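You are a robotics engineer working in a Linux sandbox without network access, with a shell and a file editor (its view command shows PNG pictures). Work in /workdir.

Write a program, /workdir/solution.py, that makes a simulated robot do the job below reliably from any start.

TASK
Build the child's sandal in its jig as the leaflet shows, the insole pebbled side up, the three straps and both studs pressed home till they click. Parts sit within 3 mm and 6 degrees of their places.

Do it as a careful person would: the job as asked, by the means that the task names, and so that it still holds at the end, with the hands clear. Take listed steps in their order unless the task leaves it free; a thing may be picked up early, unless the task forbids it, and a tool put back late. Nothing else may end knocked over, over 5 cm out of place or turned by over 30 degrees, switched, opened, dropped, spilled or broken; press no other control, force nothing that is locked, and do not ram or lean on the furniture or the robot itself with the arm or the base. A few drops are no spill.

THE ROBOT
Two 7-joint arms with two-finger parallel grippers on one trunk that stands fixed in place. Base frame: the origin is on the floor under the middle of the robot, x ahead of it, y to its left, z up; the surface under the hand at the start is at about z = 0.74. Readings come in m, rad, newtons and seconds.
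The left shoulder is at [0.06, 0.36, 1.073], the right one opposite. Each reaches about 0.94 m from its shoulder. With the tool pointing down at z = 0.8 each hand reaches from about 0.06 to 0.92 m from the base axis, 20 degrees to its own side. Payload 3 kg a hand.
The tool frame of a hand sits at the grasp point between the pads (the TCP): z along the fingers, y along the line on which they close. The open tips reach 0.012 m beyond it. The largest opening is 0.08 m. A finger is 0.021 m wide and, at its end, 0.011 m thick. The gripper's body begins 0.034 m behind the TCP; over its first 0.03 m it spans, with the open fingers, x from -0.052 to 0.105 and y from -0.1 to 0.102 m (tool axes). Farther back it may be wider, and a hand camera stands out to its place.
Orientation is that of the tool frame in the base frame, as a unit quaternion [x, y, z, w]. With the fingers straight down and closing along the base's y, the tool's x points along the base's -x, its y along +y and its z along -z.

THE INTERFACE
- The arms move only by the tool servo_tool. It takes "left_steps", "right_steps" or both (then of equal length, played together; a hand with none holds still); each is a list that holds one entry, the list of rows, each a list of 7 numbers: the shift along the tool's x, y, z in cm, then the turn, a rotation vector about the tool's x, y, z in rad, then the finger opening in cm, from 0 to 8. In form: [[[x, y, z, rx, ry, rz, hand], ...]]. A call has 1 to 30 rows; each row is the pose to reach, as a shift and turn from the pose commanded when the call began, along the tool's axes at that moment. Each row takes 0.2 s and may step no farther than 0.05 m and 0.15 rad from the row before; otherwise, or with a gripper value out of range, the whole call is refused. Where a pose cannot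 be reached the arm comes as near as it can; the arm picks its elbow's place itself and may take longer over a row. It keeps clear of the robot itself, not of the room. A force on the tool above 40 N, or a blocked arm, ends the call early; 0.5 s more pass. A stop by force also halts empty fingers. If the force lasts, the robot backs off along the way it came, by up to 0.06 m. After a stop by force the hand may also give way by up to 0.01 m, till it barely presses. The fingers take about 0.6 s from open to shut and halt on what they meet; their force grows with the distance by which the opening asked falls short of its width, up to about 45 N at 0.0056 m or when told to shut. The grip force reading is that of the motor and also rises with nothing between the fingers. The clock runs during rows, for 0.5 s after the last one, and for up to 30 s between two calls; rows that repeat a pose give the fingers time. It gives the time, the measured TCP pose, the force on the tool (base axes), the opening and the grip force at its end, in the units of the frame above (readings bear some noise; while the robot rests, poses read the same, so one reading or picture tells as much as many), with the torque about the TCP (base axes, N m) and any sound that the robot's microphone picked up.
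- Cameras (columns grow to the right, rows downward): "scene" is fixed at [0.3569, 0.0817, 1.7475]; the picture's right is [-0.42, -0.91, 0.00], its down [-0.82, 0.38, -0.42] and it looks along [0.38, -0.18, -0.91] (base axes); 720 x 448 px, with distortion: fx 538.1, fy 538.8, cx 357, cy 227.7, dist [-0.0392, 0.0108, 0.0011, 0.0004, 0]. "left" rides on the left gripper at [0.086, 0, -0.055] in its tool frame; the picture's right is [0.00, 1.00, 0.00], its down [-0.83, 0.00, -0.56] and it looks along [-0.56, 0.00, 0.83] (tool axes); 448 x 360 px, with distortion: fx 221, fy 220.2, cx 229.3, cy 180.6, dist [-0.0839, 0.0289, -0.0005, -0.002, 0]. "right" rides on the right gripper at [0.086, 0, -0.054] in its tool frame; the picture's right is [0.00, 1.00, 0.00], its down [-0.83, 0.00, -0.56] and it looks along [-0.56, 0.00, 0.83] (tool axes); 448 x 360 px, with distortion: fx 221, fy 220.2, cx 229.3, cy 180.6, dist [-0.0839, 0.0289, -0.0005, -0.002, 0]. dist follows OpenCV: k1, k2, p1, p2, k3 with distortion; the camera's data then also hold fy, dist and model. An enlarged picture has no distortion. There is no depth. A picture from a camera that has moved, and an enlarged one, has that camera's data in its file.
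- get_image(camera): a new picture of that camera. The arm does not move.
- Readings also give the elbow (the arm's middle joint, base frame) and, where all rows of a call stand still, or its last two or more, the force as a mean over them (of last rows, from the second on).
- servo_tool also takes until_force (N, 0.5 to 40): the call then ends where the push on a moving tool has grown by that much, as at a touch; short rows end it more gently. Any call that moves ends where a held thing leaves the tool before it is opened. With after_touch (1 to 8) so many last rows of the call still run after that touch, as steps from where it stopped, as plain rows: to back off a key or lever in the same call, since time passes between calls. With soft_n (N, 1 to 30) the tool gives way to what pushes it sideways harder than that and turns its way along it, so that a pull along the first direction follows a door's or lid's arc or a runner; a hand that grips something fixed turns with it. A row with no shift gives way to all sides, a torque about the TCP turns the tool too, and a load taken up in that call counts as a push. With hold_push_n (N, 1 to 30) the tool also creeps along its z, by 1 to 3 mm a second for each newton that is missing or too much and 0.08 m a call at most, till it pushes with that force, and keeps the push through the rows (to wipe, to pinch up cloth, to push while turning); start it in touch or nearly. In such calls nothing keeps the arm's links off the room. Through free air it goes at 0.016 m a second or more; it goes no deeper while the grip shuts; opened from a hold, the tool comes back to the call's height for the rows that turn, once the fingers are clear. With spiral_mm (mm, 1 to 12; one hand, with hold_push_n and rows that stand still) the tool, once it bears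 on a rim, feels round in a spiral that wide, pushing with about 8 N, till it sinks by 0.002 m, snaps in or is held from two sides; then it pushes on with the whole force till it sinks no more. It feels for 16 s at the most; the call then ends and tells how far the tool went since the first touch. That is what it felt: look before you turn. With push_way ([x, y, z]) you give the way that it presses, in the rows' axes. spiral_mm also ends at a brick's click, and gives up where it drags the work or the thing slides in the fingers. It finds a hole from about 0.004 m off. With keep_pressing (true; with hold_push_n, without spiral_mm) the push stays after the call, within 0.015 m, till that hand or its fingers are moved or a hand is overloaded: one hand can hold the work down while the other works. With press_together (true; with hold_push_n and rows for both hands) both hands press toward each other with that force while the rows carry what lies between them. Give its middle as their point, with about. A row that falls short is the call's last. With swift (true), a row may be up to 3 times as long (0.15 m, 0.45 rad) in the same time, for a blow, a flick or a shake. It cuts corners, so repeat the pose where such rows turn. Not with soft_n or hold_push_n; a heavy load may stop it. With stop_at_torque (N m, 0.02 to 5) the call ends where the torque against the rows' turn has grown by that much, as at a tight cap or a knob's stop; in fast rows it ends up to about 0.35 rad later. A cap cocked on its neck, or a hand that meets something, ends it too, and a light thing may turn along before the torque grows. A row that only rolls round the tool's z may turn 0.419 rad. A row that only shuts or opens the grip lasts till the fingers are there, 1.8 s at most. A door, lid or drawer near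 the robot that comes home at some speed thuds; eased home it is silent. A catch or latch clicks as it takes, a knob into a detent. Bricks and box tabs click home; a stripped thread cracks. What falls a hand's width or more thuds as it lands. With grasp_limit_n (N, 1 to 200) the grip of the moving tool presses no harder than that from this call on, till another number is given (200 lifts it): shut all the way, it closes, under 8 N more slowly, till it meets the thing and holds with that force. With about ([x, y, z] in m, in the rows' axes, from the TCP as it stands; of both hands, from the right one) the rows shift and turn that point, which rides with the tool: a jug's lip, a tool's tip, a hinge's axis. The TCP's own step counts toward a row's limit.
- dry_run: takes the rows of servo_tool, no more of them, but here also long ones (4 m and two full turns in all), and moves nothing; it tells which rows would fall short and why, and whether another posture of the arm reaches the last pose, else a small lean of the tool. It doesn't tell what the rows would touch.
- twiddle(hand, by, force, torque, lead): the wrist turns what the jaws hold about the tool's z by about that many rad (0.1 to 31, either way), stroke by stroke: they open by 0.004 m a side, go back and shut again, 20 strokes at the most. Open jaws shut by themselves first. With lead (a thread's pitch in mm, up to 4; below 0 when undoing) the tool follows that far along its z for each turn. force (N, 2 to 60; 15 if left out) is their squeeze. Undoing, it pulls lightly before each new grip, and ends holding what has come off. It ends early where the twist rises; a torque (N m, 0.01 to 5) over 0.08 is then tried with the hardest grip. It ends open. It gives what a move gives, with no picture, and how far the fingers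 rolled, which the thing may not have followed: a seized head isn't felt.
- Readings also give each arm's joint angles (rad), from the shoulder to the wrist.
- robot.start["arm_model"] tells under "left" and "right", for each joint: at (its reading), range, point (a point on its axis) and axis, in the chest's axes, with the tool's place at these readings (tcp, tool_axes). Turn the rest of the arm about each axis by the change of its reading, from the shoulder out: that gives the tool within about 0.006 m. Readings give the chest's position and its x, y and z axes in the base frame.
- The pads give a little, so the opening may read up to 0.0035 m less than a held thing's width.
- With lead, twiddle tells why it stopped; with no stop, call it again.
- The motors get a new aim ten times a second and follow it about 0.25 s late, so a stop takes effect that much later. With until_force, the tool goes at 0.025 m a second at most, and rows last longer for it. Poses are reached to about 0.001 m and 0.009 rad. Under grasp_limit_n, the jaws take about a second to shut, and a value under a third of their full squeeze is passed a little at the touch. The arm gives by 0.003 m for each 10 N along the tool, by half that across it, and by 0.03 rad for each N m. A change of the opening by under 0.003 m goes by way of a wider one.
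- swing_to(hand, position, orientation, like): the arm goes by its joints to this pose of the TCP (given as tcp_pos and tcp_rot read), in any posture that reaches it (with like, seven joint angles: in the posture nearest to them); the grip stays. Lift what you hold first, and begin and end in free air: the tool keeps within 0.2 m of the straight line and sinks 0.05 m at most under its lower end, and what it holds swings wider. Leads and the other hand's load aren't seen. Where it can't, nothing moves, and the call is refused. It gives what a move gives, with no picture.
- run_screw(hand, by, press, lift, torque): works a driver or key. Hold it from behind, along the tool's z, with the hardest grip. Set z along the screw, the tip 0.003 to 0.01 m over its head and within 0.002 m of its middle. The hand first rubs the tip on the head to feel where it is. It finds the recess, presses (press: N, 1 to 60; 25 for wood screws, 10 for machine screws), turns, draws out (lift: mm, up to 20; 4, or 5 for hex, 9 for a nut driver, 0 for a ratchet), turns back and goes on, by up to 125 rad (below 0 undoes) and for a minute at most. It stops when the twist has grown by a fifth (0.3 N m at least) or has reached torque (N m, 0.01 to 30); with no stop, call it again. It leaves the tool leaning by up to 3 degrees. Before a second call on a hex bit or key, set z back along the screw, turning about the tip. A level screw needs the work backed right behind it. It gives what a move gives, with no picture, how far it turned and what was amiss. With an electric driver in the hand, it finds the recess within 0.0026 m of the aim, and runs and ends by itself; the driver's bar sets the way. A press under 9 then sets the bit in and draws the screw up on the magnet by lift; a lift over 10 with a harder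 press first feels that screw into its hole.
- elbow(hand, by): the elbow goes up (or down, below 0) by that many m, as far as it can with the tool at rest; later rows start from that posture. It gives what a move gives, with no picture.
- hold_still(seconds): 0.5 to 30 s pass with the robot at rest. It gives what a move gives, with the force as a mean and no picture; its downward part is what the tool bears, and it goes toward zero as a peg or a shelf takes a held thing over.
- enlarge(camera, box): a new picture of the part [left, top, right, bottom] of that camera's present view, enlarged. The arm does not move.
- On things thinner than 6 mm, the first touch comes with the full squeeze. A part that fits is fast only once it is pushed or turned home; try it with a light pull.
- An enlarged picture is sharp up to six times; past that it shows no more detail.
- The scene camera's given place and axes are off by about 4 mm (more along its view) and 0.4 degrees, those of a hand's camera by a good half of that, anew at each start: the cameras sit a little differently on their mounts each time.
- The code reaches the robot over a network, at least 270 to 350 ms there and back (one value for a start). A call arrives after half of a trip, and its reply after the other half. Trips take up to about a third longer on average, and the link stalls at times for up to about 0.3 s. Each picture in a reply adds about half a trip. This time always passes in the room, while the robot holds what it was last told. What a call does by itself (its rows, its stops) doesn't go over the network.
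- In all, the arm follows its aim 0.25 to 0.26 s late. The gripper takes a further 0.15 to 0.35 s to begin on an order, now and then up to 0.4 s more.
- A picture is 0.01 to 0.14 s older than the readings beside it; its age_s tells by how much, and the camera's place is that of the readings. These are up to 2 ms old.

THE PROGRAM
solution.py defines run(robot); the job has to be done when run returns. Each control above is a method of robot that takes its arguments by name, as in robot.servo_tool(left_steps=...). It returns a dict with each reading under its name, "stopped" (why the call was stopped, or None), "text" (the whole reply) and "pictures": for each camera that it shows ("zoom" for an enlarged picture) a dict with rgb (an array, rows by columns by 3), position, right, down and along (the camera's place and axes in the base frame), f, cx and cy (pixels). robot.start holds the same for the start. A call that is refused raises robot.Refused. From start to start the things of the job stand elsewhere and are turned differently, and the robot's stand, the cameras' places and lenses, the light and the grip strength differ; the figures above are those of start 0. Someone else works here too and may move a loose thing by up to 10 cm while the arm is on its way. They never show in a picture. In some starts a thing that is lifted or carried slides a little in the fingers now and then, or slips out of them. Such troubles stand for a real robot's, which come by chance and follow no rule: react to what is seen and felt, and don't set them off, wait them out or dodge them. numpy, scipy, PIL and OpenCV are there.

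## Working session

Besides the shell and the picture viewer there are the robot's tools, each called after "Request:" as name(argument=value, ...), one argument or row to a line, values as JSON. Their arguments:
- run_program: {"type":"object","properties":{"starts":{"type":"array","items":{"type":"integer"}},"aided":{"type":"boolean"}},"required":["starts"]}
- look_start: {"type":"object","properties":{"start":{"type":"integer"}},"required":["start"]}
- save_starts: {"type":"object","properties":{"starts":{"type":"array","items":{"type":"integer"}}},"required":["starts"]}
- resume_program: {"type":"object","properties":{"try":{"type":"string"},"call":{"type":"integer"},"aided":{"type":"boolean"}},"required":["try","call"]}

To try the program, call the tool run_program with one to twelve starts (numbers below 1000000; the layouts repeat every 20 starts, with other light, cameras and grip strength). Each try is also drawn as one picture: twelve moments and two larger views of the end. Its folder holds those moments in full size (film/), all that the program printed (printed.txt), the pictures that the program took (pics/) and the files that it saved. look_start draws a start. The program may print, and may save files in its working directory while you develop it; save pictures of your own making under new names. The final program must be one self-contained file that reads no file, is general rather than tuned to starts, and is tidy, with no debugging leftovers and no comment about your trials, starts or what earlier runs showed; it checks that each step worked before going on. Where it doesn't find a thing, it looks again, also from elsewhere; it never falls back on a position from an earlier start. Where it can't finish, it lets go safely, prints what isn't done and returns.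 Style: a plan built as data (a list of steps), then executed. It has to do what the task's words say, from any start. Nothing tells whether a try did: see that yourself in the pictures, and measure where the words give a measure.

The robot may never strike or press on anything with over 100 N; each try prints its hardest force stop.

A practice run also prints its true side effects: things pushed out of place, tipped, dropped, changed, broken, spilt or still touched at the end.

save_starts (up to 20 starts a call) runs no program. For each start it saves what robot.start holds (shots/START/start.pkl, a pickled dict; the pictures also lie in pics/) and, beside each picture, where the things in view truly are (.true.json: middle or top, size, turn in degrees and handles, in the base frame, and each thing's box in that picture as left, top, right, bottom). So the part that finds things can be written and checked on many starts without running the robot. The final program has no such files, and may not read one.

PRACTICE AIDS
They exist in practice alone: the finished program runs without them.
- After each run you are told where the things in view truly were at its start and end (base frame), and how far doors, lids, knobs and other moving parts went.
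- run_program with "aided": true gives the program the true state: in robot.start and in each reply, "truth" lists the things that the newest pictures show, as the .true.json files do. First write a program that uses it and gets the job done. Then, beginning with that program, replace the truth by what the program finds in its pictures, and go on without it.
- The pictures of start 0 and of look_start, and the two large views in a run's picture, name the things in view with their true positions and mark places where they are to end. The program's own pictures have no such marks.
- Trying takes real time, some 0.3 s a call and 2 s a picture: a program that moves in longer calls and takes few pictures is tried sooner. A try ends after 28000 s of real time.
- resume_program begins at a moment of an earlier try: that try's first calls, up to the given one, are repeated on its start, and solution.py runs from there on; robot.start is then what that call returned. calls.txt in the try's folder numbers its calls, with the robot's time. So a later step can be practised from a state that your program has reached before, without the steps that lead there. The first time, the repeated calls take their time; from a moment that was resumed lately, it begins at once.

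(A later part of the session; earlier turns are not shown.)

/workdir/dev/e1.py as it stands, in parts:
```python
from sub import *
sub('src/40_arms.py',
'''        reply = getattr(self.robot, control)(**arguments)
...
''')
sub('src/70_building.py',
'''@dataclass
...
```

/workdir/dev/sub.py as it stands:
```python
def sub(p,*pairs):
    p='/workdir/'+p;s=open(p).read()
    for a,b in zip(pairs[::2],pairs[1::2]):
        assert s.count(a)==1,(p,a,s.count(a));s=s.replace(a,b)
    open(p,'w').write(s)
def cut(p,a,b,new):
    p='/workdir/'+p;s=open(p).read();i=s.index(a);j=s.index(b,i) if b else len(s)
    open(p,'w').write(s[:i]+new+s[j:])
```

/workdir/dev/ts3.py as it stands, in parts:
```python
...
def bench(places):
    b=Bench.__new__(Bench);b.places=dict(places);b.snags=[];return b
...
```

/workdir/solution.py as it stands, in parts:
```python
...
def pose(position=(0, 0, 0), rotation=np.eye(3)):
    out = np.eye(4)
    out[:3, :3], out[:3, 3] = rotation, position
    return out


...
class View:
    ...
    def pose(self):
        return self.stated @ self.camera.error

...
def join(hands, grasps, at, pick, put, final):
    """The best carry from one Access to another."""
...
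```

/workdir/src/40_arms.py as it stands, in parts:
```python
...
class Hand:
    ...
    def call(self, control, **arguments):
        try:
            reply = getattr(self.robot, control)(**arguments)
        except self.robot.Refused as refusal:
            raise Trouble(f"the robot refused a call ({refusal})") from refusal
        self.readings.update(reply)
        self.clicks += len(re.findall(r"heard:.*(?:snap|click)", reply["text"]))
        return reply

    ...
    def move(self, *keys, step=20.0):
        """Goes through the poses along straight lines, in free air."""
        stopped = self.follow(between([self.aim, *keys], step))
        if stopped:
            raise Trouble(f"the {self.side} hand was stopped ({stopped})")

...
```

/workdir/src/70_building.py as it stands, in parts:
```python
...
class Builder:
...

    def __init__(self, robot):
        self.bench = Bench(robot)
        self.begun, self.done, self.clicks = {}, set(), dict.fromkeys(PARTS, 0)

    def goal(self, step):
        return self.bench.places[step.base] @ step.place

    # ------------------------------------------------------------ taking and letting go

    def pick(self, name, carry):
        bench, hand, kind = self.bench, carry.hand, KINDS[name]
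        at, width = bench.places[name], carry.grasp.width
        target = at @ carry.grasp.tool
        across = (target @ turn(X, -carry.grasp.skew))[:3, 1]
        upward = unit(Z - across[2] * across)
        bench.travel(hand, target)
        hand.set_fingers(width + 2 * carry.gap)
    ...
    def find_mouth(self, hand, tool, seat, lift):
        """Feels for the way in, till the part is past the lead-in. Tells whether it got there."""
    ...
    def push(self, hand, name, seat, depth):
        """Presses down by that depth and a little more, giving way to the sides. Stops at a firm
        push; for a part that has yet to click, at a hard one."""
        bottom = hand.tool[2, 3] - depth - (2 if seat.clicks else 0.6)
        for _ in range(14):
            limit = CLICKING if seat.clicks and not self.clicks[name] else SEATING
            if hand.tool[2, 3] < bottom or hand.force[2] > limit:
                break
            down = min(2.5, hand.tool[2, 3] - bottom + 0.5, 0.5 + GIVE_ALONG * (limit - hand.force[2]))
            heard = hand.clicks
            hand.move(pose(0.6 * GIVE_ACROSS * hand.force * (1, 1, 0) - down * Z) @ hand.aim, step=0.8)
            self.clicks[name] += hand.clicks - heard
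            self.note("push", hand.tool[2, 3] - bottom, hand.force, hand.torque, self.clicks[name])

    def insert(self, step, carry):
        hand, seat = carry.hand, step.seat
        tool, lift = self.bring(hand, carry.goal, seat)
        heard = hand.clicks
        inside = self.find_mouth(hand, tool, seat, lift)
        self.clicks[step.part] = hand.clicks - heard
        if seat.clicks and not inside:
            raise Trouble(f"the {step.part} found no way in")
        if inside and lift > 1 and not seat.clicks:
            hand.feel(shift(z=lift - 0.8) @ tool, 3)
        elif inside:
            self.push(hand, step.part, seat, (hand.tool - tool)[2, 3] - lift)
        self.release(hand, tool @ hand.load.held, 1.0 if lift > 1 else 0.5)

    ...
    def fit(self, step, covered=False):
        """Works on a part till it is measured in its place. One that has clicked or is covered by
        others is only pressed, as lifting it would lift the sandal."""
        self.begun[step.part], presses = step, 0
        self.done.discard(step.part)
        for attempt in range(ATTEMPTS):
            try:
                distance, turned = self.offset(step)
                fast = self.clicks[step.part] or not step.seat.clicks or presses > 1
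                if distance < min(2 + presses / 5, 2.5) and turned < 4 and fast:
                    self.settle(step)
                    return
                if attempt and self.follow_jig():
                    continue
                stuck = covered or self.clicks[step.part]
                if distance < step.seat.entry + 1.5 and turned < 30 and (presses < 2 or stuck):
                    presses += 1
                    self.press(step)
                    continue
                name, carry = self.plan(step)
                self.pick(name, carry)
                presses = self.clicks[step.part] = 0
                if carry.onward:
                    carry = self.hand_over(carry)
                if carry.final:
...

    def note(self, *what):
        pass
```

View /workdir/pics/m.png

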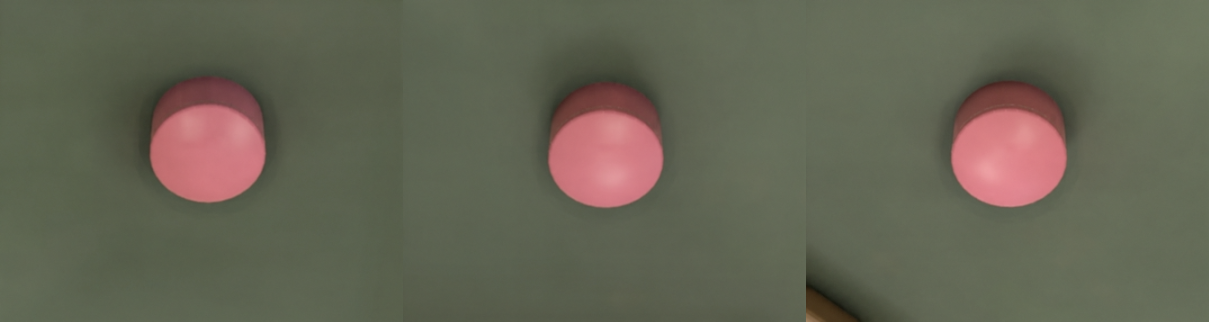

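```bash
cd /workdir/dev; cat > e2.py <<'EOF'
from sub import *
sub('src/40_arms.py',
'''        self.clicks += len(re.findall(r"heard:.*(?:snap|click)", reply["text"]))
''','''        sounds = " ".join(re.findall("heard:.*", reply["text"]))
        self.clicks += sounds.count("snap") + sounds.count("click") - sounds.count("pop")
''')
sub('src/70_building.py',
'''    # ------------------------------------------------------------ taking and letting go
''','''    def clicked(self, name):
        """Whether a part has clicked in and not popped out again, going by what was heard while
        it was worked on."""
        for hand in self.bench.hands:
            self.clicks[name], hand.clicks = max(0, self.clicks[name] + hand.clicks), 0
        return self.clicks[name] > 0

    # ------------------------------------------------------------ taking and letting go
''',
'''seat.clicks and not self.clicks[name] else''','''seat.clicks and not self.clicked(name) else''',
'''            heard = hand.clicks
            hand.move(pose(0.6''','''            hand.move(pose(0.6''',
'''            self.clicks[name] += hand.clicks - heard
''','',
'''        heard = hand.clicks
        inside = self.find_mouth(hand, tool, seat, lift)
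        self.clicks[step.part] = hand.clicks - heard
''','''        inside = self.find_mouth(hand, tool, seat, lift)
''',
'''                fast = self.clicks[step.part] or not step.seat.clicks or presses > 1
''','''                clicked = self.clicked(step.part)
                fast = clicked or not step.seat.clicks or presses > 1
''',
'''                stuck = covered or self.clicks[step.part]
                if distance < step.seat.entry + 1.5 and turned < 30 and (presses < 2 or stuck):
''','''                if distance < step.seat.entry + 1.5 and turned < 30 and (presses < 2 or covered or clicked):
''',
'''

    def note(self, *what):
        pass
''','''
''')
EOF
PYTHONPATH=. python3 e2.py; cd ..; cat > mk.sh <<'EOF'
#!/bin/bash
cd /workdir; cat src/*.py > solution.py
if [ "$1" != final ]; then cat dev/hooks.py >> solution.py; else sed -i '/^ *self\.note(/d' solution.py; fi
if [ -n "$2" ]; then cat $2 >> solution.py; fi; python3 -c "import solution"
EOF
./mk.sh final; tail -c 1500 src/70_building.py; awk 'length>100' solution.py | wc -l; awk 'length>110' solution.py | wc -l; python3 -m pyflakes solution.py 2>&1 | head; cat src/20_shapes.py
```

```text
   except Trouble as trouble:
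                print(f"{step.part}: {trouble}; looking again.")
                self.recover(step)
        raise Trouble(f"the {step.part} would not go in")

    def check(self, step):
        bench = self.bench
        self.follow_jig()
        views = bench.look_twice(bench.centre("sole") + 10 * Z, 115, distance=230)
        for name in step.parts:
            if name in self.done:
                kind, at, others = KINDS[name], bench.places[name], bench.shapes(name)
                fit = fit_at_rest(kind, at, views, others, FINE)
                self.note("check", name, fit.grades, mismatch(kind, fit.pose, at))
                distance, turned = mismatch(kind, fit.pose, self.goal(self.begun[name]))
                if fit.grade >= LIKELY and distance <= 2.2 and turned <= 5:
                    continue
            self.fit(self.begun[name], covered=name in LONG_PARTS)

    def carry_out(self, step):
        """Does one step of the plan, and starts it over a few times if it fails."""
        actions = {Looking: lambda step: step.method(self.bench), Fitting: self.fit, Check: self.check}
        for rounds_left in reversed(range(ROUNDS)):
            try:
                return actions[type(step)](step)
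            except (Trouble, ValueError) as trouble:
                if not rounds_left:
                    raise Trouble(trouble) from trouble
                print(f"Starting the step over, because {trouble}.")
                self.make_safe()
50
5
python3.13: No module named pyflakes


# ---------------------------------------------------------------- shapes

class Mesh:
    """Solids lofted through loops of points. `solids` have the thing's colour, `trim` may not."""

    def __init__(self, solids, trim=()):
        points, faces, own = [], [], 0
        for number, (loops, endless) in enumerate([*solids, *trim]):
            loops = np.asarray(loops, float)
            corners = loops.reshape(-1, 3)
            tris = self._triangles(*loops.shape[:2], endless)
            if np.linalg.det(corners[tris] - corners.mean(0)).sum() < 0:
                tris = tris[:, ::-1]
            faces.append(tris + sum(map(len, points)))
            points.append(corners)
            own += len(tris) * (number < len(solids))
        self.points, self.faces = np.vstack(points), np.vstack(faces)
        tris = self.points[self.faces]
        normals = np.cross(tris[:, 1] - tris[:, 0], tris[:, 2] - tris[:, 0])
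        self.normals = unit(normals)

        sides = {}
        for number, face in enumerate(self.faces.tolist()):
            for a, b in zip(face, face[1:] + face[:1]):
                sides.setdefault((min(a, b), max(a, b)), []).append(number)
        edges = np.array([(*ends, both[0], both[-1]) for ends, both in sides.items()])
        bend = angle(self.normals[edges[:, 2]], self.normals[edges[:, 3]])
        self.edges, self.sharp = edges[bend > 0.5], bend[bend > 0.5] > 40
        self.own_edge = self.edges[:, 2] < own

        rng = np.random.default_rng(0)
        area = np.linalg.norm(normals[:own], axis=1)
        chosen = rng.choice(own, 2500, p=area / area.sum())
        self.cloud = np.einsum("nk,nkd->nd", rng.dirichlet(np.ones(3), 2500), tris[chosen])
        self.centre = (self.cloud.min(0) + self.cloud.max(0)) / 2
        self.radius = np.linalg.norm(self.cloud - self.centre, axis=1).max()
        self.extent = np.linalg.norm(self.points - self.centre, axis=1).max()

    @staticmethod
    def _triangles(count, size, endless):
        ids = np.arange(count * size).reshape(count, size)
        quads = [(ids[i, j - 1], ids[i, j], ids[(i + 1) % count, j], ids[(i + 1) % count, j - 1])
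                 for i in range(count if endless else count - 1) for j in range(size)]
        for cap in () if endless else (ids[0, ::-1], ids[-1]):
            quads += [(cap[j], cap[j + 1], cap[-j - 2], cap[-j - 1]) for j in range(size // 2 - 1)]
        return np.array([t for a, b, c, d in quads for t in ((a, b, c), (a, c, d))])

    def hides(self, eye, points, slack=0.5):
        """Which points this mesh hides from the eye; all in the mesh's own frame."""
        rays = points - eye
        hidden = np.zeros(len(points), bool)
        near = np.linalg.norm(np.cross(unit(rays), self.centre - eye), axis=1) < self.extent
        if near.any():
            tris = self.points[self.faces] - eye
            basis = np.linalg.inv(tris[np.linalg.det(tris) < -1e-3]).astype(np.float32)
            a, b, c = (rays[near].astype(np.float32) @ basis[:, :, k].T for k in range(3))
            beyond = 1 + slack / np.linalg.norm(rays[near], axis=1, keepdims=True)
            hidden[near] = ((a > 0) & (b > 0) & (c > 0) & (a + b + c > beyond)).any(1)
        return hidden

    def contours(self, eye, spacing):
        """Points on the edges seen from the eye, their directions, and the outward
        direction at those on the outline of the coloured solids (zero at the others)."""
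        start, end = self.points[self.edges[:, 0]], self.points[self.edges[:, 1]]
        normals = self.normals[self.edges[:, 2:]]
        facing = np.einsum("nkd,nd->nk", normals, eye - start) > 0
        outline = facing[:, 0] != facing[:, 1]
        length = np.linalg.norm(end - start, axis=1) * (outline | self.sharp & facing.any(1))
        total = np.cumsum(length)
        marks = np.arange(spacing / 2, total[-1], spacing)
        edge = np.searchsorted(total, marks)
        along = unit(end - start)[edge]
        points = end[edge] - along * (total[edge] - marks)[:, None]
        outward = normals[edge].sum(1) * (outline & self.own_edge)[edge, None]
        seen = ~self.hides(eye, points)
        return points[seen], along[seen], outward[seen]


def circle(radius, count=32):
    a = (np.arange(count) + 0.5) * 2 * np.pi / count
    return radius * np.c_[np.cos(a), np.sin(a)]


def oblong(length, width, corner=0.0):
    signs = np.array([(1, 1), (-1, 1), (-1, -1), (1, -1)])
    centres = signs * (length / 2 - corner, width / 2 - corner)
    if not corner:
        return centres
    a = (np.arange(4)[:, None] + np.linspace(0, 1, 6)) * np.pi / 2
    return (centres[:, None] + corner * np.stack([np.cos(a), np.sin(a)], -1)).reshape(-1, 2)


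def widened(polygon, by):
    along = unit(np.roll(polygon, -1, 0) - polygon)
    normal = np.c_[along[:, 1], -along[:, 0]]
    mitre = normal + np.roll(normal, 1, 0)
    return polygon + by * mitre / np.sum(mitre * normal, 1, keepdims=True)


def stack(levels, endless=False):
    return [np.c_[polygon, np.full(len(polygon), z)] for polygon, z in levels], endless


def prism(polygon, bottom, top):
    return stack([(polygon, bottom), (polygon, top)])


def lathe(profile, endless=False):
    return stack([(circle(r), z) for r, z in profile], endless)


LAST_X = (-101.6, -97.7, -90.7, -81.7, -71.7, -59.8, -45.8, -33.9, -21.9, -10.0, 2.0,
          14.0, 25.9, 37.9, 49.8, 60.8, 71.7, 81.7, 89.7, 95.7, 100.6)
LAST_LEFT = (10.0, 16.4, 22.3, 26.2, 27.9, 28.9, 29.5, 30.5, 31.5, 32.9, 34.4, 36.1, 37.3,
             37.2, 36.9, 34.1, 30.4, 25.1, 19.3, 13.0, 4.3)
LAST_RIGHT = (-9.8, -16.2, -22.1, -26.0, -27.6, -27.9, -26.6, -25.6, -24.2, -25.0, -26.4,
              -30.3, -34.7, -38.2, -38.7, -38.5, -37.3, -34.1, -30.4, -25.5, -18.7)
LAST = np.vstack([(-104.0, 0.1), np.c_[LAST_X, LAST_RIGHT], (104.0, -7.5),
                  np.c_[LAST_X, LAST_LEFT][::-1]])
BED, RIM, INSERT, TAB, PLATE, BOARD = 16.0, 22.0, 8.0, 12.0, 12.0, 8.0
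POCKET_FLOOR = 7.7
POCKETS = {"ring": (-69.0, 0.1), "shank": (-16.0, 4.0), "cushion": (46.0, -1.0)}
SOCKETS = {"heel strap": (-60.0, 0.6), "instep strap": (14.0, 1.8), "toe strap": (54.1, -0.8)}
HALF_SPAN = {"heel strap": 31.0, "instep strap": 37.6, "toe strap": 40.25}
POST_FOOT = {"instep strap": 49.3, "toe strap": 33.5}
BAND_WIDTH = {"instep strap": 24.0, "toe strap": 21.0}


def fence(corners, profile):
    """A wall along some corners of the sole's outline; the profile is (outward, height)."""
    return np.stack([np.c_[widened(LAST, out)[corners], np.full(len(corners), z)]
                     for out, z in profile], 1), False


def sole_mesh():
    rim = ((0, BED), (0, RIM), (-1.6, RIM), (-3, BED))
    solids = [prism(LAST, 0, BED), fence(range(-7, 8), rim), fence(range(11, 34), rim)]
    socket = ((21.6, 10.4, 0), (21.6, 10.4, RIM), (18.5, 7.3, RIM), (15.5, 4.3, RIM - 2.5),
              (15.5, 4.3, 0))
    for (name, (x, y)), side in itertools.product(SOCKETS.items(), (1, -1)):
        at = (x, y + side * HALF_SPAN[name])
        solids.append(stack([(oblong(a, b) + at, z) for a, b, z in socket], endless=True))
    mouths = {"ring": circle(16.45), "shank": oblong(57.8, 17.7, 4.5),
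              "cushion": oblong(31.8, 47.8, 9.5)}
    return Mesh(solids, [prism(mouths[n] + POCKETS[n], BED - 0.1, BED) for n in POCKETS])


def jig_mesh():
    guide = ((10.15, 0), (10.15, 10), (3, 10), (0.6, 6), (0.6, 0))
    return Mesh([prism(widened(LAST, 0.45), -0.1, 0)],
                [prism(oblong(248.8, 138.8), -PLATE, -0.1),
                 fence(range(-4, 5), guide), fence(range(17, 28), guide)])


def tabs(name):
    steps = ((13, 1.8, -TAB), (15, 3.8, 1 - TAB), (15, 3.8, 0))
    return [stack([(oblong(a, b) + (0, side * HALF_SPAN[name]), z) for a, b, z in steps])
            for side in (1, -1)]


def band(line, thickness):
    """The two faces of a band that follows a line in a plane."""
    along = unit(np.gradient(line, axis=0))
    out = np.c_[along[:, 1], -along[:, 0]] * thickness / 2
    return line + out, line - out


def arch_mesh(name, upright, rise, flatness):
    a, half, foot = np.linspace(0, np.pi, 21), HALF_SPAN[name], POST_FOOT[name]
    arc = np.c_[half * np.sign(np.cos(a)) * np.abs(np.cos(a)) ** flatness,
                upright + rise * np.abs(np.sin(a)) ** flatness]
    outer, inner = band(np.vstack([(half, 0), arc, (-half, 0)]), 3.4)
    w = BAND_WIDTH[name] / 2
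    loops = [[(w, *o), (-w, *o), (-w, *i), (w, *i)] for o, i in zip(outer, inner)]
    post = lathe([(2.9, foot), (2.9, foot + 6.2), (2.1, foot + 7)])
    return Mesh([(loops, False), *tabs(name), prism(circle(7.9, 16), foot - 3, foot)], [post])


def heel_mesh():
    a, half = np.linspace(0, np.pi, 19), HALF_SPAN["heel strap"]
    outer, inner = band(np.c_[-10.2 - 36.5 * np.sin(a), half * np.cos(a)], 3.8)
    loops = [[(*o, z), (*o, z - 16.1), (*i, z - 16.1), (*i, z)]
             for o, i, z in zip(outer, inner, 36.4 + 10.3 * np.sin(a))]
    legs = [prism(oblong(20.4, 3.8) + (0, y), 0, 36.4) for y in (half, -half)]
    return Mesh([(loops, False), *legs, *tabs("heel strap")])


def stud_mesh(r):
    return Mesh([lathe([(0.1, 7.5), (3.2, 7.5), (3.2, 1.2), (4.4, 0), (r, 0), (r, 8.6),
                        (0.85 * r, 10.4), (0.55 * r, 12.2), (0.1, 13)])])


def strap_board_mesh():
    holders = [prism(oblong(28, 20) + (x, 50 + side * HALF_SPAN[name]), 0, 14)
               for name, x in (("heel strap", -60), ("instep strap", 30), ("toe strap", 112))
               for side in (1, -1)]
    pegs = [prism(circle(r, 8) + (118, y), 0, h) for y in (-36, -93) for r, h in ((7, 8), (3, 15))]
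    stands = [prism(oblong(a, b) + at, 0, h) for a, b, at, h in (
        (5, 14, (-105, 50), 44), (24, 24, (-105, -90), 7.5), (11, 11, (-115, -30), 7.5),
        (48, 9, (-25, -90), 7.5), (22, 38, (52, -85), 7.5))]
    return Mesh([prism(oblong(300, 250), -BOARD, 0)], holders + pegs + stands)


def sole_board_mesh():
    rails = [prism(oblong(10, 220) + (x, 0), 0, 10) for x in (-57, 54)]
    return Mesh([prism(oblong(260, 250), -BOARD, 0)], rails)


def leaflet_mesh():
    return Mesh([stack([(oblong(193 - 190 * t, 420) + (96.5 + 39 * t, 0), 265 * t)
                        for t in np.linspace(0, 1, 25)])])


def clutter_mesh():
    """Stands for whatever lies on the tables on either side, as seen from the jig."""
    return Mesh([prism(oblong(700, 400) + (0, y), 0, 45 - PLATE) for y in (-710, 710)])


def finger_mesh(opening):
    levels = ((9, 0, 14.3, 12), (9, 0, 14.3, -6), (9, 7, 15, -6.1), (11, 16, 25.5, -23),
              (11, 11, 25.5, -34))
    return Mesh([stack([(oblong(2 * w, b - a) + (0, side * (opening + a + b) / 2), z)
                        for w, a, b, z in levels]) for side in (1, -1)])


@dataclass
class Kind:
    """What a thing looks like. `turns` is its symmetry about its z: 1, 2, or 0 if round.
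    `flips` says it is the same upside down; `flat` that it only ever lies flat. `rim` is a second
    look by which to find it."""
    mesh: Mesh
    colour: str
    turns: int = 1
    flips: bool = False
    flat: bool = False
    rim: "Kind" = None

    def twins(self, step=15):
        """All the poses, in the thing's own frame, that look alike."""
        spins = [turn(Z, a) for a in range(0, 360, 360 // self.turns if self.turns else step)]
        flip = shift(z=INSERT) @ turn(X, 180)
        return np.array(spins + [s @ flip for s in spins if self.flips])


def grey_strap(mesh):
    """Other things are grey too, so on its side this is known by the bright line of its rim."""
    rim = copy.copy(mesh)
    rim.cloud = mesh.cloud[mesh.cloud[:, 0] > np.where(mesh.cloud[:, 2] < 0, 7.4, 10.3)]
    return Kind(mesh, "grey", turns=2, rim=Kind(rim, "ridge"))


KINDS = {
    "jig": Kind(jig_mesh(), "yellow", flat=True),
    "strap board": Kind(strap_board_mesh(), "wood", flat=True),
    "sole board": Kind(sole_board_mesh(), "wood", turns=2, flat=True),
    "leaflet": Kind(leaflet_mesh(), "paper", flat=True),
    "sole": Kind(sole_mesh(), "black"),
    "insole": Kind(Mesh([prism(widened(LAST, -3.85), 0, 6.8)]), "blue"),
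    "cushion": Kind(Mesh([prism(oblong(30, 46, 8.8), 0, INSERT)]), "green", turns=2, flips=True),
    "shank": Kind(Mesh([prism(oblong(56, 16, 4), 0, INSERT)]), "steel", turns=2, flips=True),
    "ring": Kind(Mesh([lathe([(15.55, 0), (15.55, INSERT), (10.2, INSERT), (9.25, INSERT - 1),
                              (9.25, 0)], endless=True)]), "orange", turns=0, flips=True),
    "core": Kind(Mesh([prism(circle(8.5), 0, INSERT)]), "purple", turns=0, flips=True),
    "toe strap": grey_strap(arch_mesh("toe strap", 14.1, 16.3, 1.09)),
    "instep strap": Kind(arch_mesh("instep strap", 12.0, 34.0, 1.0), "teal", turns=2),
    "heel strap": Kind(heel_mesh(), "red"),
    "pink stud": Kind(stud_mesh(9.5), "pink", turns=0),
    "yellow stud": Kind(stud_mesh(11.0), "yellow", turns=0),
}
```

```bash
cd /workdir; ./mk.sh; cat > dev/sum.sh <<'EOF'
#!/bin/bash
cd /workdir; for d in runs/$1_start*; do f=$d/dev.txt; echo "== ${d#runs/}: snaps $(grep -c 'SOUND.*snap' $f) press $(grep PRESS $f | awk '{print $4}' | tr '\n' ' ') stage $(grep 'plan.*\(stage\|PASS\)' $f | awk '{print $4}' | tr '\n' ' ') false $(grep -c 'measure.*False' $f) $(grep END $f)"; grep -E "SOUND|REFUSED|Traceback" $f | grep -v "heard: snap$" | cut -c1-150; done
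EOF
chmod +x dev/sum.sh; df -h /workdir | tail -1; du -sh runs
```

```text
/dev/vda        252G  5.5G   76G   7% /
3.6G	runs
```

Request:
run_program(
  starts=[41,42,43,44,45,46,47,48,49,50,51,60],
  aided=true,
)

```text
start 41: the program ran to its end; ended at 857 s after 443 calls; force stops 0; side effects: none; picture: runs/028_start41/film.png
truly, at the start (base frame, m): sandal jig middle [0.665, -0.035, 0.751], turned -90.0 degrees; sandal sole middle [0.654, 0.162, 0.769], turned 83.0 degrees; heel ring middle [0.56, -0.345, 0.76], turned -90.0 degrees; heel core middle [0.55, -0.285, 0.76], turned -90.0 degrees; shank middle [0.64, -0.345, 0.76], turned -90.0 degrees; ball cushion middle [0.717, -0.34, 0.76], turned -90.0 degrees; sandal insole middle [0.69, 0.261, 0.762], turned -96.0 degrees; toe strap middle [0.64, -0.271, 0.774], turned -8.0 degrees; instep strap middle [0.626, -0.166, 0.782], turned 51.0 degrees; heel strap middle [0.642, -0.434, 0.752], turned 4.0 degrees; pink stud middle [0.525, -0.181, 0.754], turned -95.0 degrees; yellow stud middle [0.882, -0.323, 0.746], turned 118.0 degrees; sole board middle [0.683, 0.197, 0.749], turned -96.0 degrees; strap board middle [0.665, -0.255, 0.766], turned -90.0 degrees
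truly, at the end (base frame, m): sandal jig middle [0.665, -0.035, 0.751], turned -90.0 degrees; sandal sole middle [0.664, -0.036, 0.763], turned -90.0 degrees; sandal insole middle [0.664, -0.036, 0.772], turned -90.0 degrees; toe strap middle [0.718, -0.037, 0.788], turned -91.0 degrees; instep strap middle [0.678, -0.034, 0.796], turned 89.0 degrees; heel strap middle [0.585, -0.034, 0.791], turned -90.0 degrees; pink stud middle [0.718, -0.037, 0.814], turned 84.0 degrees; yellow stud middle [0.678, -0.034, 0.83], turned 178.0 degrees; yellow-banded insole pair middle [0.544, 0.57, 0.749], turned -177.0 degrees; green-banded insole pair middle [0.638, 0.57, 0.749], turned 178.0 degrees; yellow duster middle [0.651, -0.624, 0.754]; orange-banded insole pair middle [0.732, 0.57, 0.749], turned -178.0 degrees
truly, parts that move: sample box right inner wall turns from 90 (shut) to 0 (open) degrees: 0 at the start, 0 to 0 on the way, 0 at the end
The sandal is built.

start 42: the program ran to its end; ended at 859 s after 478 calls; force stops 0; side effects: none; picture: runs/028_start42/film.png
truly, at the start (base frame, m): sandal jig middle [0.665, 0.015, 0.751], turned -90.0 degrees; sandal sole middle [0.702, 0.18, 0.769], turned -86.0 degrees; heel ring middle [0.56, -0.295, 0.76], turned -90.0 degrees; heel core middle [0.55, -0.235, 0.76], turned -90.0 degrees; shank middle [0.64, -0.295, 0.76], turned -90.0 degrees; ball cushion middle [0.717, -0.29, 0.76], turned -90.0 degrees; sandal insole middle [0.693, 0.304, 0.762], turned -86.0 degrees; toe strap middle [0.492, -0.248, 0.766], turned -93.0 degrees; instep strap middle [0.629, -0.388, 0.774], turned -15.0 degrees; heel strap middle [0.586, -0.155, 0.779], turned -90.0 degrees; pink stud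 middle [0.707, -0.228, 0.754], turned -151.0 degrees; yellow stud middle [0.788, -0.362, 0.746], turned 105.0 degrees; strap board middle [0.665, -0.205, 0.766], turned -90.0 degrees; sole board middle [0.698, 0.24, 0.749], turned -86.0 degrees; yellow duster middle [0.651, -0.574, 0.754]
truly, at the end (base frame, m): sandal jig middle [0.665, 0.015, 0.751], turned -90.0 degrees; sandal sole middle [0.665, 0.014, 0.763], turned -90.0 degrees; ball cushion middle [0.711, 0.014, 0.764], turned -90.0 degrees; sandal insole middle [0.666, 0.015, 0.772], turned -90.0 degrees; toe strap middle [0.719, 0.014, 0.788], turned -90.0 degrees; instep strap middle [0.679, 0.017, 0.796], turned -90.0 degrees; heel strap middle [0.586, 0.016, 0.791], turned -90.0 degrees; pink stud middle [0.719, 0.014, 0.814], turned 134.0 degrees; yellow stud middle [0.679, 0.017, 0.83], turned 39.0 degrees; yellow-banded insole pair middle [0.544, 0.62, 0.749], turned -177.0 degrees; green-banded insole pair middle [0.638, 0.62, 0.749], turned 178.0 degrees; yellow duster middle [0.651, -0.574, 0.754]; orange-banded insole pair middle [0.732, 0.62, 0.749], turned -178.0 degrees; sample box right inner wall middle [0.639, 0.803, 0.741], turned to 0.0 degrees (shut 90.0, open 0.0)
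truly, parts that move: sample box right inner wall turns from 90 (shut) to 0 (open) degrees: 0 at the start, 0 to 0 on the way, 0 at the end
core: the fingers met something by the core; looking again.
The sandal is built.

start 43: the program ran to its end; ended at 855 s after 457 calls; force stops 0; side effects: none; picture: runs/028_start43/film.png
truly, at the start (base frame, m): sandal jig middle [0.615, 0.015, 0.751], turned -90.0 degrees; sandal sole middle [0.605, 0.184, 0.769], turned -88.0 degrees; heel ring middle [0.51, -0.295, 0.76], turned -90.0 degrees; heel core middle [0.5, -0.235, 0.76], turned -90.0 degrees; shank middle [0.59, -0.295, 0.76], turned -90.0 degrees; ball cushion middle [0.667, -0.29, 0.76], turned -90.0 degrees; sandal insole middle [0.601, 0.309, 0.762], turned -88.0 degrees; toe strap middle [0.614, -0.375, 0.766], turned 148.0 degrees; instep strap middle [0.908, -0.324, 0.774], turned 149.0 degrees; heel strap middle [0.601, -0.186, 0.76], turned -11.0 degrees; pink stud middle [0.695, -0.383, 0.746], turned 144.0 degrees; yellow stud middle [0.498, -0.394, 0.746], turned -137.0 degrees; sole board middle [0.603, 0.244, 0.749], turned -88.0 degrees; strap board middle [0.615, -0.205, 0.766], turned -90.0 degrees; yellow duster middle [0.6, -0.574, 0.754]; sample label middle [0.783, 0.605, 0.815], turned -90.0 degrees
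truly, at the end (base frame, m): sandal jig middle [0.615, 0.015, 0.751], turned -90.0 degrees; sandal sole middle [0.614, 0.015, 0.763], turned -90.0 degrees; sandal insole middle [0.615, 0.014, 0.772], turned -90.0 degrees; toe strap middle [0.668, 0.015, 0.788], turned 90.0 degrees; instep strap middle [0.628, 0.017, 0.796], turned -90.0 degrees; heel strap middle [0.535, 0.016, 0.791], turned -89.0 degrees; pink stud middle [0.668, 0.015, 0.814], turned -158.0 degrees; yellow stud middle [0.628, 0.017, 0.83], turned -81.0 degrees; yellow-banded insole pair middle [0.494, 0.619, 0.749], turned -177.0 degrees; yellow duster middle [0.6, -0.574, 0.754]; green-banded insole pair middle [0.588, 0.62, 0.749], turned 178.0 degrees; orange-banded insole pair middle [0.682, 0.619, 0.749], turned -178.0 degrees; sample label middle [0.783, 0.605, 0.815], turned -90.0 degrees
The sandal is built.

start 44: the program ran to its end; ended at 877 s after 467 calls; force stops 0; side effects: none; picture: runs/028_start44/film.png
truly, at the start (base frame, m): sandal jig middle [0.665, 0.015, 0.751], turned -90.0 degrees; sandal sole middle [0.685, 0.178, 0.769], turned -91.0 degrees; heel ring middle [0.56, -0.295, 0.76], turned -90.0 degrees; heel core middle [0.55, -0.235, 0.76], turned -90.0 degrees; shank middle [0.64, -0.295, 0.76], turned -90.0 degrees; ball cushion middle [0.717, -0.29, 0.76], turned -90.0 degrees; sandal insole middle [0.688, 0.303, 0.762], turned -91.0 degrees; toe strap middle [0.922, -0.291, 0.766], turned 156.0 degrees; instep strap middle [0.689, -0.221, 0.782], turned 28.0 degrees; heel strap middle [0.581, -0.132, 0.778], turned -46.0 degrees; pink stud middle [0.521, -0.38, 0.746], turned 104.0 degrees; yellow stud middle [0.648, -0.349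, 0.746], turned 119.0 degrees; strap board middle [0.665, -0.205, 0.766], turned -90.0 degrees; sole board middle [0.686, 0.239, 0.749], turned -91.0 degrees; yellow-banded insole pair middle [0.544, 0.619, 0.749], turned -177.0 degrees; green-banded insole pair middle [0.638, 0.62, 0.749], turned 178.0 degrees
truly, at the end (base frame, m): sandal jig middle [0.665, 0.015, 0.751], turned -90.0 degrees; sandal sole middle [0.664, 0.015, 0.763], turned -90.0 degrees; sandal insole middle [0.664, 0.015, 0.772], turned -90.0 degrees; toe strap middle [0.718, 0.015, 0.788], turned 90.0 degrees; instep strap middle [0.678, 0.017, 0.796], turned 90.0 degrees; heel strap middle [0.585, 0.016, 0.791], turned -90.0 degrees; pink stud middle [0.718, 0.015, 0.814], turned -180.0 degrees; yellow stud middle [0.678, 0.017, 0.83], turned 33.0 degrees; yellow-banded insole pair middle [0.544, 0.619, 0.749], turned -177.0 degrees; yellow duster middle [0.65, -0.574, 0.754]; green-banded insole pair middle [0.638, 0.62, 0.749], turned 178.0 degrees; orange-banded insole pair middle [0.732, 0.619, 0.749], turned -178.0 degrees; sample box right inner wall middle [0.64, 0.803, 0.741], turned to 0.0 degrees (shut 90.0, open 0.0)
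truly, parts that move: sample box right inner wall turns from 90 (shut) to 0 (open) degrees: 0 at the start, 0 to 0 on the way, 0 at the end
The sandal is built.

start 45: the program ran to its end; ended at 872 s after 476 calls; force stops 0; side effects: none; picture: runs/028_start45/film.png
truly, at the start (base frame, m): sandal jig middle [0.615, 0.115, 0.751], turned -90.0 degrees; sandal sole middle [0.615, 0.274, 0.769], turned -90.0 degrees; heel ring middle [0.51, -0.195, 0.76], turned -90.0 degrees; heel core middle [0.5, -0.135, 0.76], turned -90.0 degrees; shank middle [0.59, -0.195, 0.76], turned -90.0 degrees; ball cushion middle [0.667, -0.19, 0.76], turned -90.0 degrees; sandal insole middle [0.615, 0.4, 0.762], turned -90.0 degrees; toe strap middle [0.861, -0.178, 0.766], turned 167.0 degrees; instep strap middle [0.85, -0.234, 0.774], turned 6.0 degrees; heel strap middle [0.583, -0.254, 0.755], turned -147.0 degrees; pink stud middle [0.629, -0.049, 0.754], turned 88.0 degrees; yellow stud middle [0.782, 0.032, 0.746], turned -168.0 degrees; strap board middle [0.615, -0.105, 0.766], turned -90.0 degrees; yellow duster middle [0.601, -0.474, 0.754]; sole board middle [0.615, 0.335, 0.749], turned -90.0 degrees; green buffing cloth middle [0.765, -0.482, 0.762]
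truly, at the end (base frame, m): sandal jig middle [0.615, 0.115, 0.751], turned -90.0 degrees; sandal sole middle [0.614, 0.115, 0.763], turned -90.0 degrees; heel core middle [0.545, 0.116, 0.764], turned -104.0 degrees; shank middle [0.597, 0.12, 0.764], turned -90.0 degrees; ball cushion middle [0.66, 0.115, 0.764], turned -90.0 degrees; sandal insole middle [0.614, 0.115, 0.772], turned -90.0 degrees; toe strap middle [0.668, 0.115, 0.788], turned -90.0 degrees; instep strap middle [0.628, 0.118, 0.796], turned -90.0 degrees; heel strap middle [0.535, 0.116, 0.791], turned -90.0 degrees; pink stud middle [0.668, 0.115, 0.814], turned -9.0 degrees; yellow stud middle [0.628, 0.118, 0.83], turned 34.0 degrees; yellow-banded insole pair middle [0.494, 0.72, 0.749], turned -177.0 degrees; yellow duster middle [0.601, -0.474, 0.754]; green-banded insole pair middle [0.588, 0.72, 0.749], turned 178.0 degrees; sole board middle [0.615, 0.336, 0.749], turned -90.0 degrees; orange-banded insole pair middle [0.682, 0.72, 0.749], turned -178.0 degrees
core: no finger can get at the core; looking again.
The sandal is built.

start 46: the program ran to its end; ended at 806 s after 446 calls; force stops 0; side effects: none; picture: runs/028_start46/film.png
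truly, at the start (base frame, m): sandal jig middle [0.615, 0.015, 0.751], turned -90.0 degrees; sandal sole middle [0.599, 0.177, 0.769], turned -87.0 degrees; heel ring middle [0.505, -0.305, 0.76], turned -88.0 degrees; heel core middle [0.493, -0.246, 0.76], turned -88.0 degrees; shank middle [0.585, -0.302, 0.76], turned -88.0 degrees; ball cushion middle [0.662, -0.294, 0.76], turned -88.0 degrees; sandal insole middle [0.594, 0.302, 0.762], turned -87.0 degrees; toe strap middle [0.708, -0.125, 0.774], turned 16.0 degrees; instep strap middle [0.647, -0.217, 0.782], turned 173.0 degrees; heel strap middle [0.678, -0.411, 0.752], turned 3.0 degrees; pink stud middle [0.804, -0.313, 0.746], turned -16.0 degrees; yellow stud middle [0.569, -0.166, 0.754], turned -121.0 degrees; sole board middle [0.597, 0.238, 0.749], turned -87.0 degrees; strap board middle [0.607, -0.211, 0.766], turned -88.0 degrees; sandal leaflet middle [0.92, -0.011, 0.873], turned -88.0 degrees; yellow duster middle [0.601, -0.574, 0.754]
truly, at the end (base frame, m): sandal jig middle [0.615, 0.015, 0.751], turned -90.0 degrees; sandal sole middle [0.615, 0.014, 0.763], turned -90.0 degrees; sandal insole middle [0.614, 0.014, 0.772], turned -90.0 degrees; toe strap middle [0.669, 0.014, 0.788], turned 90.0 degrees; instep strap middle [0.629, 0.016, 0.796], turned 90.0 degrees; heel strap middle [0.536, 0.015, 0.791], turned -90.0 degrees; pink stud middle [0.669, 0.014, 0.814], turned -17.0 degrees; yellow stud middle [0.629, 0.016, 0.83], turned 150.0 degrees; yellow-banded insole pair middle [0.494, 0.62, 0.749], turned -177.0 degrees; yellow duster middle [0.601, -0.574, 0.754]; green-banded insole pair middle [0.588, 0.62, 0.749], turned 178.0 degrees; orange-banded insole pair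 middle [0.682, 0.62, 0.749], turned -178.0 degrees; sample label middle [0.783, 0.605, 0.815], turned -90.0 degrees
The sandal is built.

start 47: the program ran to its end; ended at 888 s after 469 calls; force stops 0; side effects: none; picture: runs/028_start47/film.png
truly, at the start (base frame, m): sandal jig middle [0.665, 0.065, 0.751], turned -90.0 degrees; sandal sole middle [0.671, 0.23, 0.769], turned -84.0 degrees; heel ring middle [0.571, -0.247, 0.76], turned -87.0 degrees; heel core middle [0.558, -0.188, 0.76], turned -87.0 degrees; shank middle [0.651, -0.243, 0.76], turned -87.0 degrees; ball cushion middle [0.728, -0.235, 0.76], turned -87.0 degrees; sandal insole middle [0.659, 0.354, 0.762], turned -84.0 degrees; toe strap middle [0.806, -0.212, 0.774], turned -115.0 degrees; instep strap middle [0.502, 0.081, 0.774], turned -76.0 degrees; heel strap middle [0.71, -0.148, 0.76], turned 81.0 degrees; pink stud middle [0.683, -0.034, 0.754], turned -71.0 degrees; yellow stud middle [0.869, -0.284, 0.746], turned -58.0 degrees; sole board middle [0.665, 0.29, 0.749], turned -84.0 degrees; strap board middle [0.672, -0.152, 0.766], turned -87.0 degrees; green-banded insole pair middle [0.638, 0.67, 0.749], turned 178.0 degrees; yellow-banded insole pair middle [0.544, 0.67, 0.749], turned -177.0 degrees
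truly, at the end (base frame, m): sandal jig middle [0.665, 0.065, 0.751], turned -90.0 degrees; sandal sole middle [0.664, 0.064, 0.763], turned -90.0 degrees; sandal insole middle [0.664, 0.065, 0.772], turned -90.0 degrees; toe strap middle [0.718, 0.065, 0.788], turned -90.0 degrees; instep strap middle [0.678, 0.067, 0.796], turned -90.0 degrees; heel strap middle [0.585, 0.066, 0.791], turned -90.0 degrees; pink stud middle [0.718, 0.065, 0.814], turned -75.0 degrees; yellow stud middle [0.678, 0.067, 0.83], turned -36.0 degrees; yellow-banded insole pair middle [0.544, 0.67, 0.749], turned -177.0 degrees; yellow duster middle [0.651, -0.524, 0.754]; green-banded insole pair middle [0.638, 0.67, 0.749], turned 178.0 degrees; orange-banded insole pair middle [0.732, 0.67, 0.749], turned -178.0 degrees
pink stud: the fingers did not close on the pink stud; looking again.
The sandal is built.

start 48: the program ran to its end; ended at 946 s after 483 calls; force stops 0; side effects: none; picture: runs/028_start48/film.png
truly, at the start (base frame, m): sandal jig middle [0.565, -0.035, 0.751], turned -90.0 degrees; sandal sole middle [0.565, 0.124, 0.769], turned -90.0 degrees; heel ring middle [0.46, -0.345, 0.76], turned -90.0 degrees; heel core middle [0.45, -0.285, 0.76], turned -90.0 degrees; shank middle [0.54, -0.345, 0.76], turned -90.0 degrees; ball cushion middle [0.617, -0.34, 0.76], turned -90.0 degrees; sandal insole middle [0.565, 0.249, 0.762], turned -90.0 degrees; toe strap middle [0.535, -0.434, 0.766], turned 77.0 degrees; instep strap middle [0.593, -0.276, 0.782], turned -3.0 degrees; heel strap middle [0.877, -0.306, 0.752], turned 55.0 degrees; pink stud middle [0.635, -0.399, 0.746], turned -171.0 degrees; yellow stud middle [0.473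, -0.418, 0.746], turned -104.0 degrees; strap board middle [0.565, -0.255, 0.766], turned -90.0 degrees; sole board middle [0.565, 0.185, 0.749], turned -90.0 degrees; sandal leaflet middle [0.851, 0.001, 0.873], turned -91.0 degrees; sample label middle [0.733, 0.555, 0.815], turned -90.0 degrees
truly, at the end (base frame, m): sandal jig middle [0.565, -0.035, 0.751], turned -90.0 degrees; sandal sole middle [0.564, -0.036, 0.763], turned -90.0 degrees; sandal insole middle [0.564, -0.036, 0.772], turned -90.0 degrees; toe strap middle [0.618, -0.037, 0.788], turned 90.0 degrees; instep strap middle [0.578, -0.034, 0.796], turned -90.0 degrees; heel strap middle [0.485, -0.034, 0.791], turned -90.0 degrees; pink stud middle [0.618, -0.037, 0.814], turned -87.0 degrees; yellow stud middle [0.578, -0.034, 0.83], turned 103.0 degrees; green-banded insole pair middle [0.538, 0.57, 0.749], turned 178.0 degrees; yellow duster middle [0.551, -0.624, 0.754]; orange-banded insole pair middle [0.632, 0.57, 0.749], turned -178.0 degrees; sample label middle [0.733, 0.555, 0.815], turned -90.0 degrees; green buffing cloth middle [0.715, -0.632, 0.762]; strap board middle [0.565, -0.255, 0.766], turned -90.0 degrees
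truly, parts that move: sample box right inner wall turns from 90 (shut) to 0 (open) degrees: 0 at the start, 0 to 0 on the way, 0 at the end
The sandal is built.

start 49: the program ran to its end; ended at 958 s after 495 calls; force stops 0; side effects: none; picture: runs/028_start49/film.png
truly, at the start (base frame, m): sandal jig middle [0.715, -0.085, 0.751], turned -90.0 degrees; sandal sole middle [0.741, 0.098, 0.769], turned -95.0 degrees; heel ring middle [0.61, -0.395, 0.76], turned -90.0 degrees; heel core middle [0.6, -0.335, 0.76], turned -90.0 degrees; shank middle [0.69, -0.395, 0.76], turned -90.0 degrees; ball cushion middle [0.767, -0.39, 0.76], turned -90.0 degrees; sandal insole middle [0.675, 0.209, 0.762], turned -86.0 degrees; toe strap middle [0.722, -0.199, 0.774], turned 17.0 degrees; instep strap middle [0.744, -0.279, 0.782], turned -139.0 degrees; heel strap middle [0.614, -0.215, 0.766], turned 95.0 degrees; pink stud middle [0.634, -0.459, 0.746], turned -151.0 degrees; yellow stud middle [0.809, -0.32, 0.754], turned -5.0 degrees; sole board middle [0.679, 0.145, 0.749], turned -86.0 degrees; strap board middle [0.715, -0.305, 0.766], turned -90.0 degrees
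truly, at the end (base frame, m): sandal jig middle [0.715, -0.085, 0.751], turned -90.0 degrees; sandal sole middle [0.714, -0.086, 0.763], turned -90.0 degrees; sandal insole middle [0.715, -0.086, 0.772], turned -90.0 degrees; toe strap middle [0.768, -0.086, 0.788], turned 90.0 degrees; instep strap middle [0.728, -0.083, 0.796], turned -90.0 degrees; heel strap middle [0.635, -0.084, 0.791], turned -90.0 degrees; pink stud middle [0.768, -0.086, 0.814], turned -158.0 degrees; yellow stud middle [0.728, -0.083, 0.83], turned -91.0 degrees; yellow-banded insole pair middle [0.594, 0.52, 0.749], turned -177.0 degrees; green-banded insole pair middle [0.688, 0.52, 0.749], turned 178.0 degrees; sample box right front ear middle [0.598, 0.797, 0.741], turned to -0.0 degrees (shut 90.0, open 0.0); yellow duster middle [0.701, -0.674, 0.754]; sample box right inner wall middle [0.689, 0.703, 0.741], turned to 0.0 degrees (shut 90.0, open 0.0); sample box right wall top middle [0.689, 0.742, 0.741], turned to 0.0 degrees (shut 90.0, open 0.0)
truly, parts that move: sample box right front ear turns from 90 (shut) to 0 (open) degrees: -0 at the start, -0 to -0 on the way, -0 at the end; sample box right inner wall turns from 90 (shut) to 0 (open) degrees: 0 at the start, 0 to 0 on the way, 0 at the end; sample box right wall top turns from 90 (shut) to 0 (open) degrees: 0 at the start, 0 to 0 on the way, 0 at the end
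pink stud: the fingers did not close on the pink stud; looking again.
The sandal is built.

start 50: the program ran to its end; ended at 1699 s after 790 calls; force stops 0; side effects: none; picture: runs/028_start50/film.png
truly, at the start (base frame, m): sandal jig middle [0.665, 0.115, 0.751], turned -90.0 degrees; sandal sole middle [0.633, 0.285, 0.769], turned -96.0 degrees; heel ring middle [0.567, -0.187, 0.76], turned -91.0 degrees; heel core middle [0.558, -0.127, 0.76], turned -91.0 degrees; shank middle [0.647, -0.189, 0.76], turned -91.0 degrees; ball cushion middle [0.724, -0.186, 0.76], turned -91.0 degrees; sandal insole middle [0.645, 0.409, 0.762], turned -96.0 degrees; toe strap middle [0.874, -0.282, 0.766], turned -1.0 degrees; instep strap middle [0.854, -0.233, 0.774], turned 8.0 degrees; heel strap middle [0.636, -0.07, 0.766], turned -67.0 degrees; pink stud middle [0.636, -0.276, 0.746], turned -122.0 degrees; yellow stud middle [0.825, 0.062, 0.746], turned 90.0 degrees; strap board middle [0.673, -0.1, 0.766], turned -91.0 degrees; sole board middle [0.639, 0.345, 0.749], turned -96.0 degrees
truly, at the end (base frame, m): sandal jig middle [0.664, 0.115, 0.751], turned -90.0 degrees; sandal sole middle [0.665, 0.115, 0.763], turned -90.0 degrees; sandal insole middle [0.665, 0.115, 0.772], turned -90.0 degrees; toe strap middle [0.719, 0.115, 0.788], turned -90.0 degrees; instep strap middle [0.679, 0.118, 0.796], turned 90.0 degrees; heel strap middle [0.586, 0.116, 0.791], turned -90.0 degrees; pink stud middle [0.719, 0.115, 0.814], turned -27.0 degrees; yellow stud middle [0.679, 0.118, 0.83], turned 126.0 degrees; yellow-banded insole pair middle [0.544, 0.72, 0.749], turned -177.0 degrees; yellow duster middle [0.651, -0.474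, 0.754]; green-banded insole pair middle [0.638, 0.72, 0.749], turned 178.0 degrees; sole board middle [0.639, 0.345, 0.749], turned -96.0 degrees
toe strap: the right hand met something; looking again.
pink stud: the right hand was stopped (stopped (right hand): the held thing left the tool; the commanded pose is now the measured one); looking again.
pink stud: the right hand was stopped (stopped (right hand): the held thing left the tool; the commanded pose is now the measured one); looking again.
The sandal is built.

start 51: the program did not end by itself; ended at 713 s after 378 calls; force stops 0; side effects: none; picture: runs/028_start51/film.png
truly, at the start (base frame, m): sandal jig middle [0.715, 0.065, 0.751], turned -90.0 degrees; sandal sole middle [0.686, 0.224, 0.769], turned 90.0 degrees; heel ring middle [0.61, -0.245, 0.76], turned -90.0 degrees; heel core middle [0.6, -0.185, 0.76], turned -90.0 degrees; shank middle [0.69, -0.245, 0.76], turned -90.0 degrees; ball cushion middle [0.767, -0.24, 0.76], turned -90.0 degrees; sandal insole middle [0.732, 0.35, 0.762], turned -93.0 degrees; toe strap middle [0.86, -0.339, 0.766], turned -31.0 degrees; instep strap middle [0.71, -0.141, 0.782], turned -68.0 degrees; heel strap middle [0.637, -0.065, 0.763], turned 146.0 degrees; pink stud middle [0.804, -0.05, 0.754], turned 136.0 degrees; yellow stud middle [0.725, -0.31, 0.746], turned 111.0 degrees; sole board middle [0.729, 0.285, 0.749], turned -93.0 degrees; strap board middle [0.715, -0.155, 0.766], turned -90.0 degrees; yellow duster middle [0.701, -0.524, 0.754]
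truly, at the end (base frame, m): sandal jig middle [0.715, 0.065, 0.751], turned -90.0 degrees; sandal sole middle [0.714, 0.064, 0.763], turned -90.0 degrees; sandal insole middle [0.713, 0.064, 0.772], turned -90.0 degrees; toe strap middle [0.768, 0.064, 0.788], turned 90.0 degrees; instep strap middle [0.728, 0.067, 0.796], turned -90.0 degrees; heel strap middle [0.635, 0.065, 0.791], turned -90.0 degrees; pink stud middle [0.804, -0.05, 0.754], turned 136.0 degrees; yellow stud middle [0.725, -0.31, 0.746], turned 111.0 degrees; sole board middle [0.729, 0.285, 0.749], turned -93.0 degrees; strap board middle [0.715, -0.155, 0.766], turned -90.0 degrees; yellow duster middle [0.701, -0.524, 0.754]; sandal leaflet middle [1.042, 0.103, 0.873], turned -91.0 degrees

start 60: the program ran to its end; ended at 964 s after 515 calls; force stops 0; side effects: none; picture: runs/028_start60/film.png
truly, at the start (base frame, m): sandal jig middle [0.765, 0.015, 0.751], turned -90.0 degrees; sandal sole middle [0.703, 0.195, 0.769], turned -76.0 degrees; heel ring middle [0.66, -0.295, 0.76], turned -90.0 degrees; heel core middle [0.65, -0.235, 0.76], turned -90.0 degrees; shank middle [0.74, -0.295, 0.76], turned -90.0 degrees; ball cushion middle [0.817, -0.29, 0.76], turned -90.0 degrees; sandal insole middle [0.761, 0.314, 0.762], turned -85.0 degrees; toe strap middle [0.692, -0.181, 0.774], turned -99.0 degrees; instep strap middle [0.883, -0.276, 0.782], turned 115.0 degrees; heel strap middle [0.637, -0.368, 0.752], turned -105.0 degrees; pink stud middle [0.937, -0.291, 0.746], turned -13.0 degrees; yellow stud middle [0.74, -0.135, 0.754], turned 86.0 degrees; sole board middle [0.766, 0.25, 0.749], turned -85.0 degrees; strap board middle [0.765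, -0.205, 0.766], turned -90.0 degrees
truly, at the end (base frame, m): sandal jig middle [0.765, 0.015, 0.751], turned -90.0 degrees; sandal sole middle [0.765, 0.015, 0.763], turned -89.0 degrees; heel ring middle [0.696, 0.015, 0.764], turned -51.0 degrees; heel core middle [0.696, 0.015, 0.764], turned -92.0 degrees; shank middle [0.748, 0.019, 0.764], turned -89.0 degrees; ball cushion middle [0.81, 0.016, 0.764], turned -89.0 degrees; sandal insole middle [0.764, 0.015, 0.772], turned -89.0 degrees; toe strap middle [0.819, 0.015, 0.788], turned -89.0 degrees; instep strap middle [0.779, 0.017, 0.796], turned 91.0 degrees; heel strap middle [0.686, 0.015, 0.791], turned -89.0 degrees; pink stud middle [0.819, 0.015, 0.814], turned -21.0 degrees; yellow stud middle [0.779, 0.017, 0.83], turned 154.0 degrees; yellow-banded insole pair middle [0.644, 0.62, 0.749], turned -177.0 degrees; green-banded insole pair middle [0.738, 0.62, 0.749], turned 178.0 degrees; yellow duster middle [0.751, -0.574, 0.754]
core: the right hand was stopped (stopped in row 1 (right hand): the held thing left the tool; the commanded pose is now the measured one); looking again.
The sandal is built.
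```

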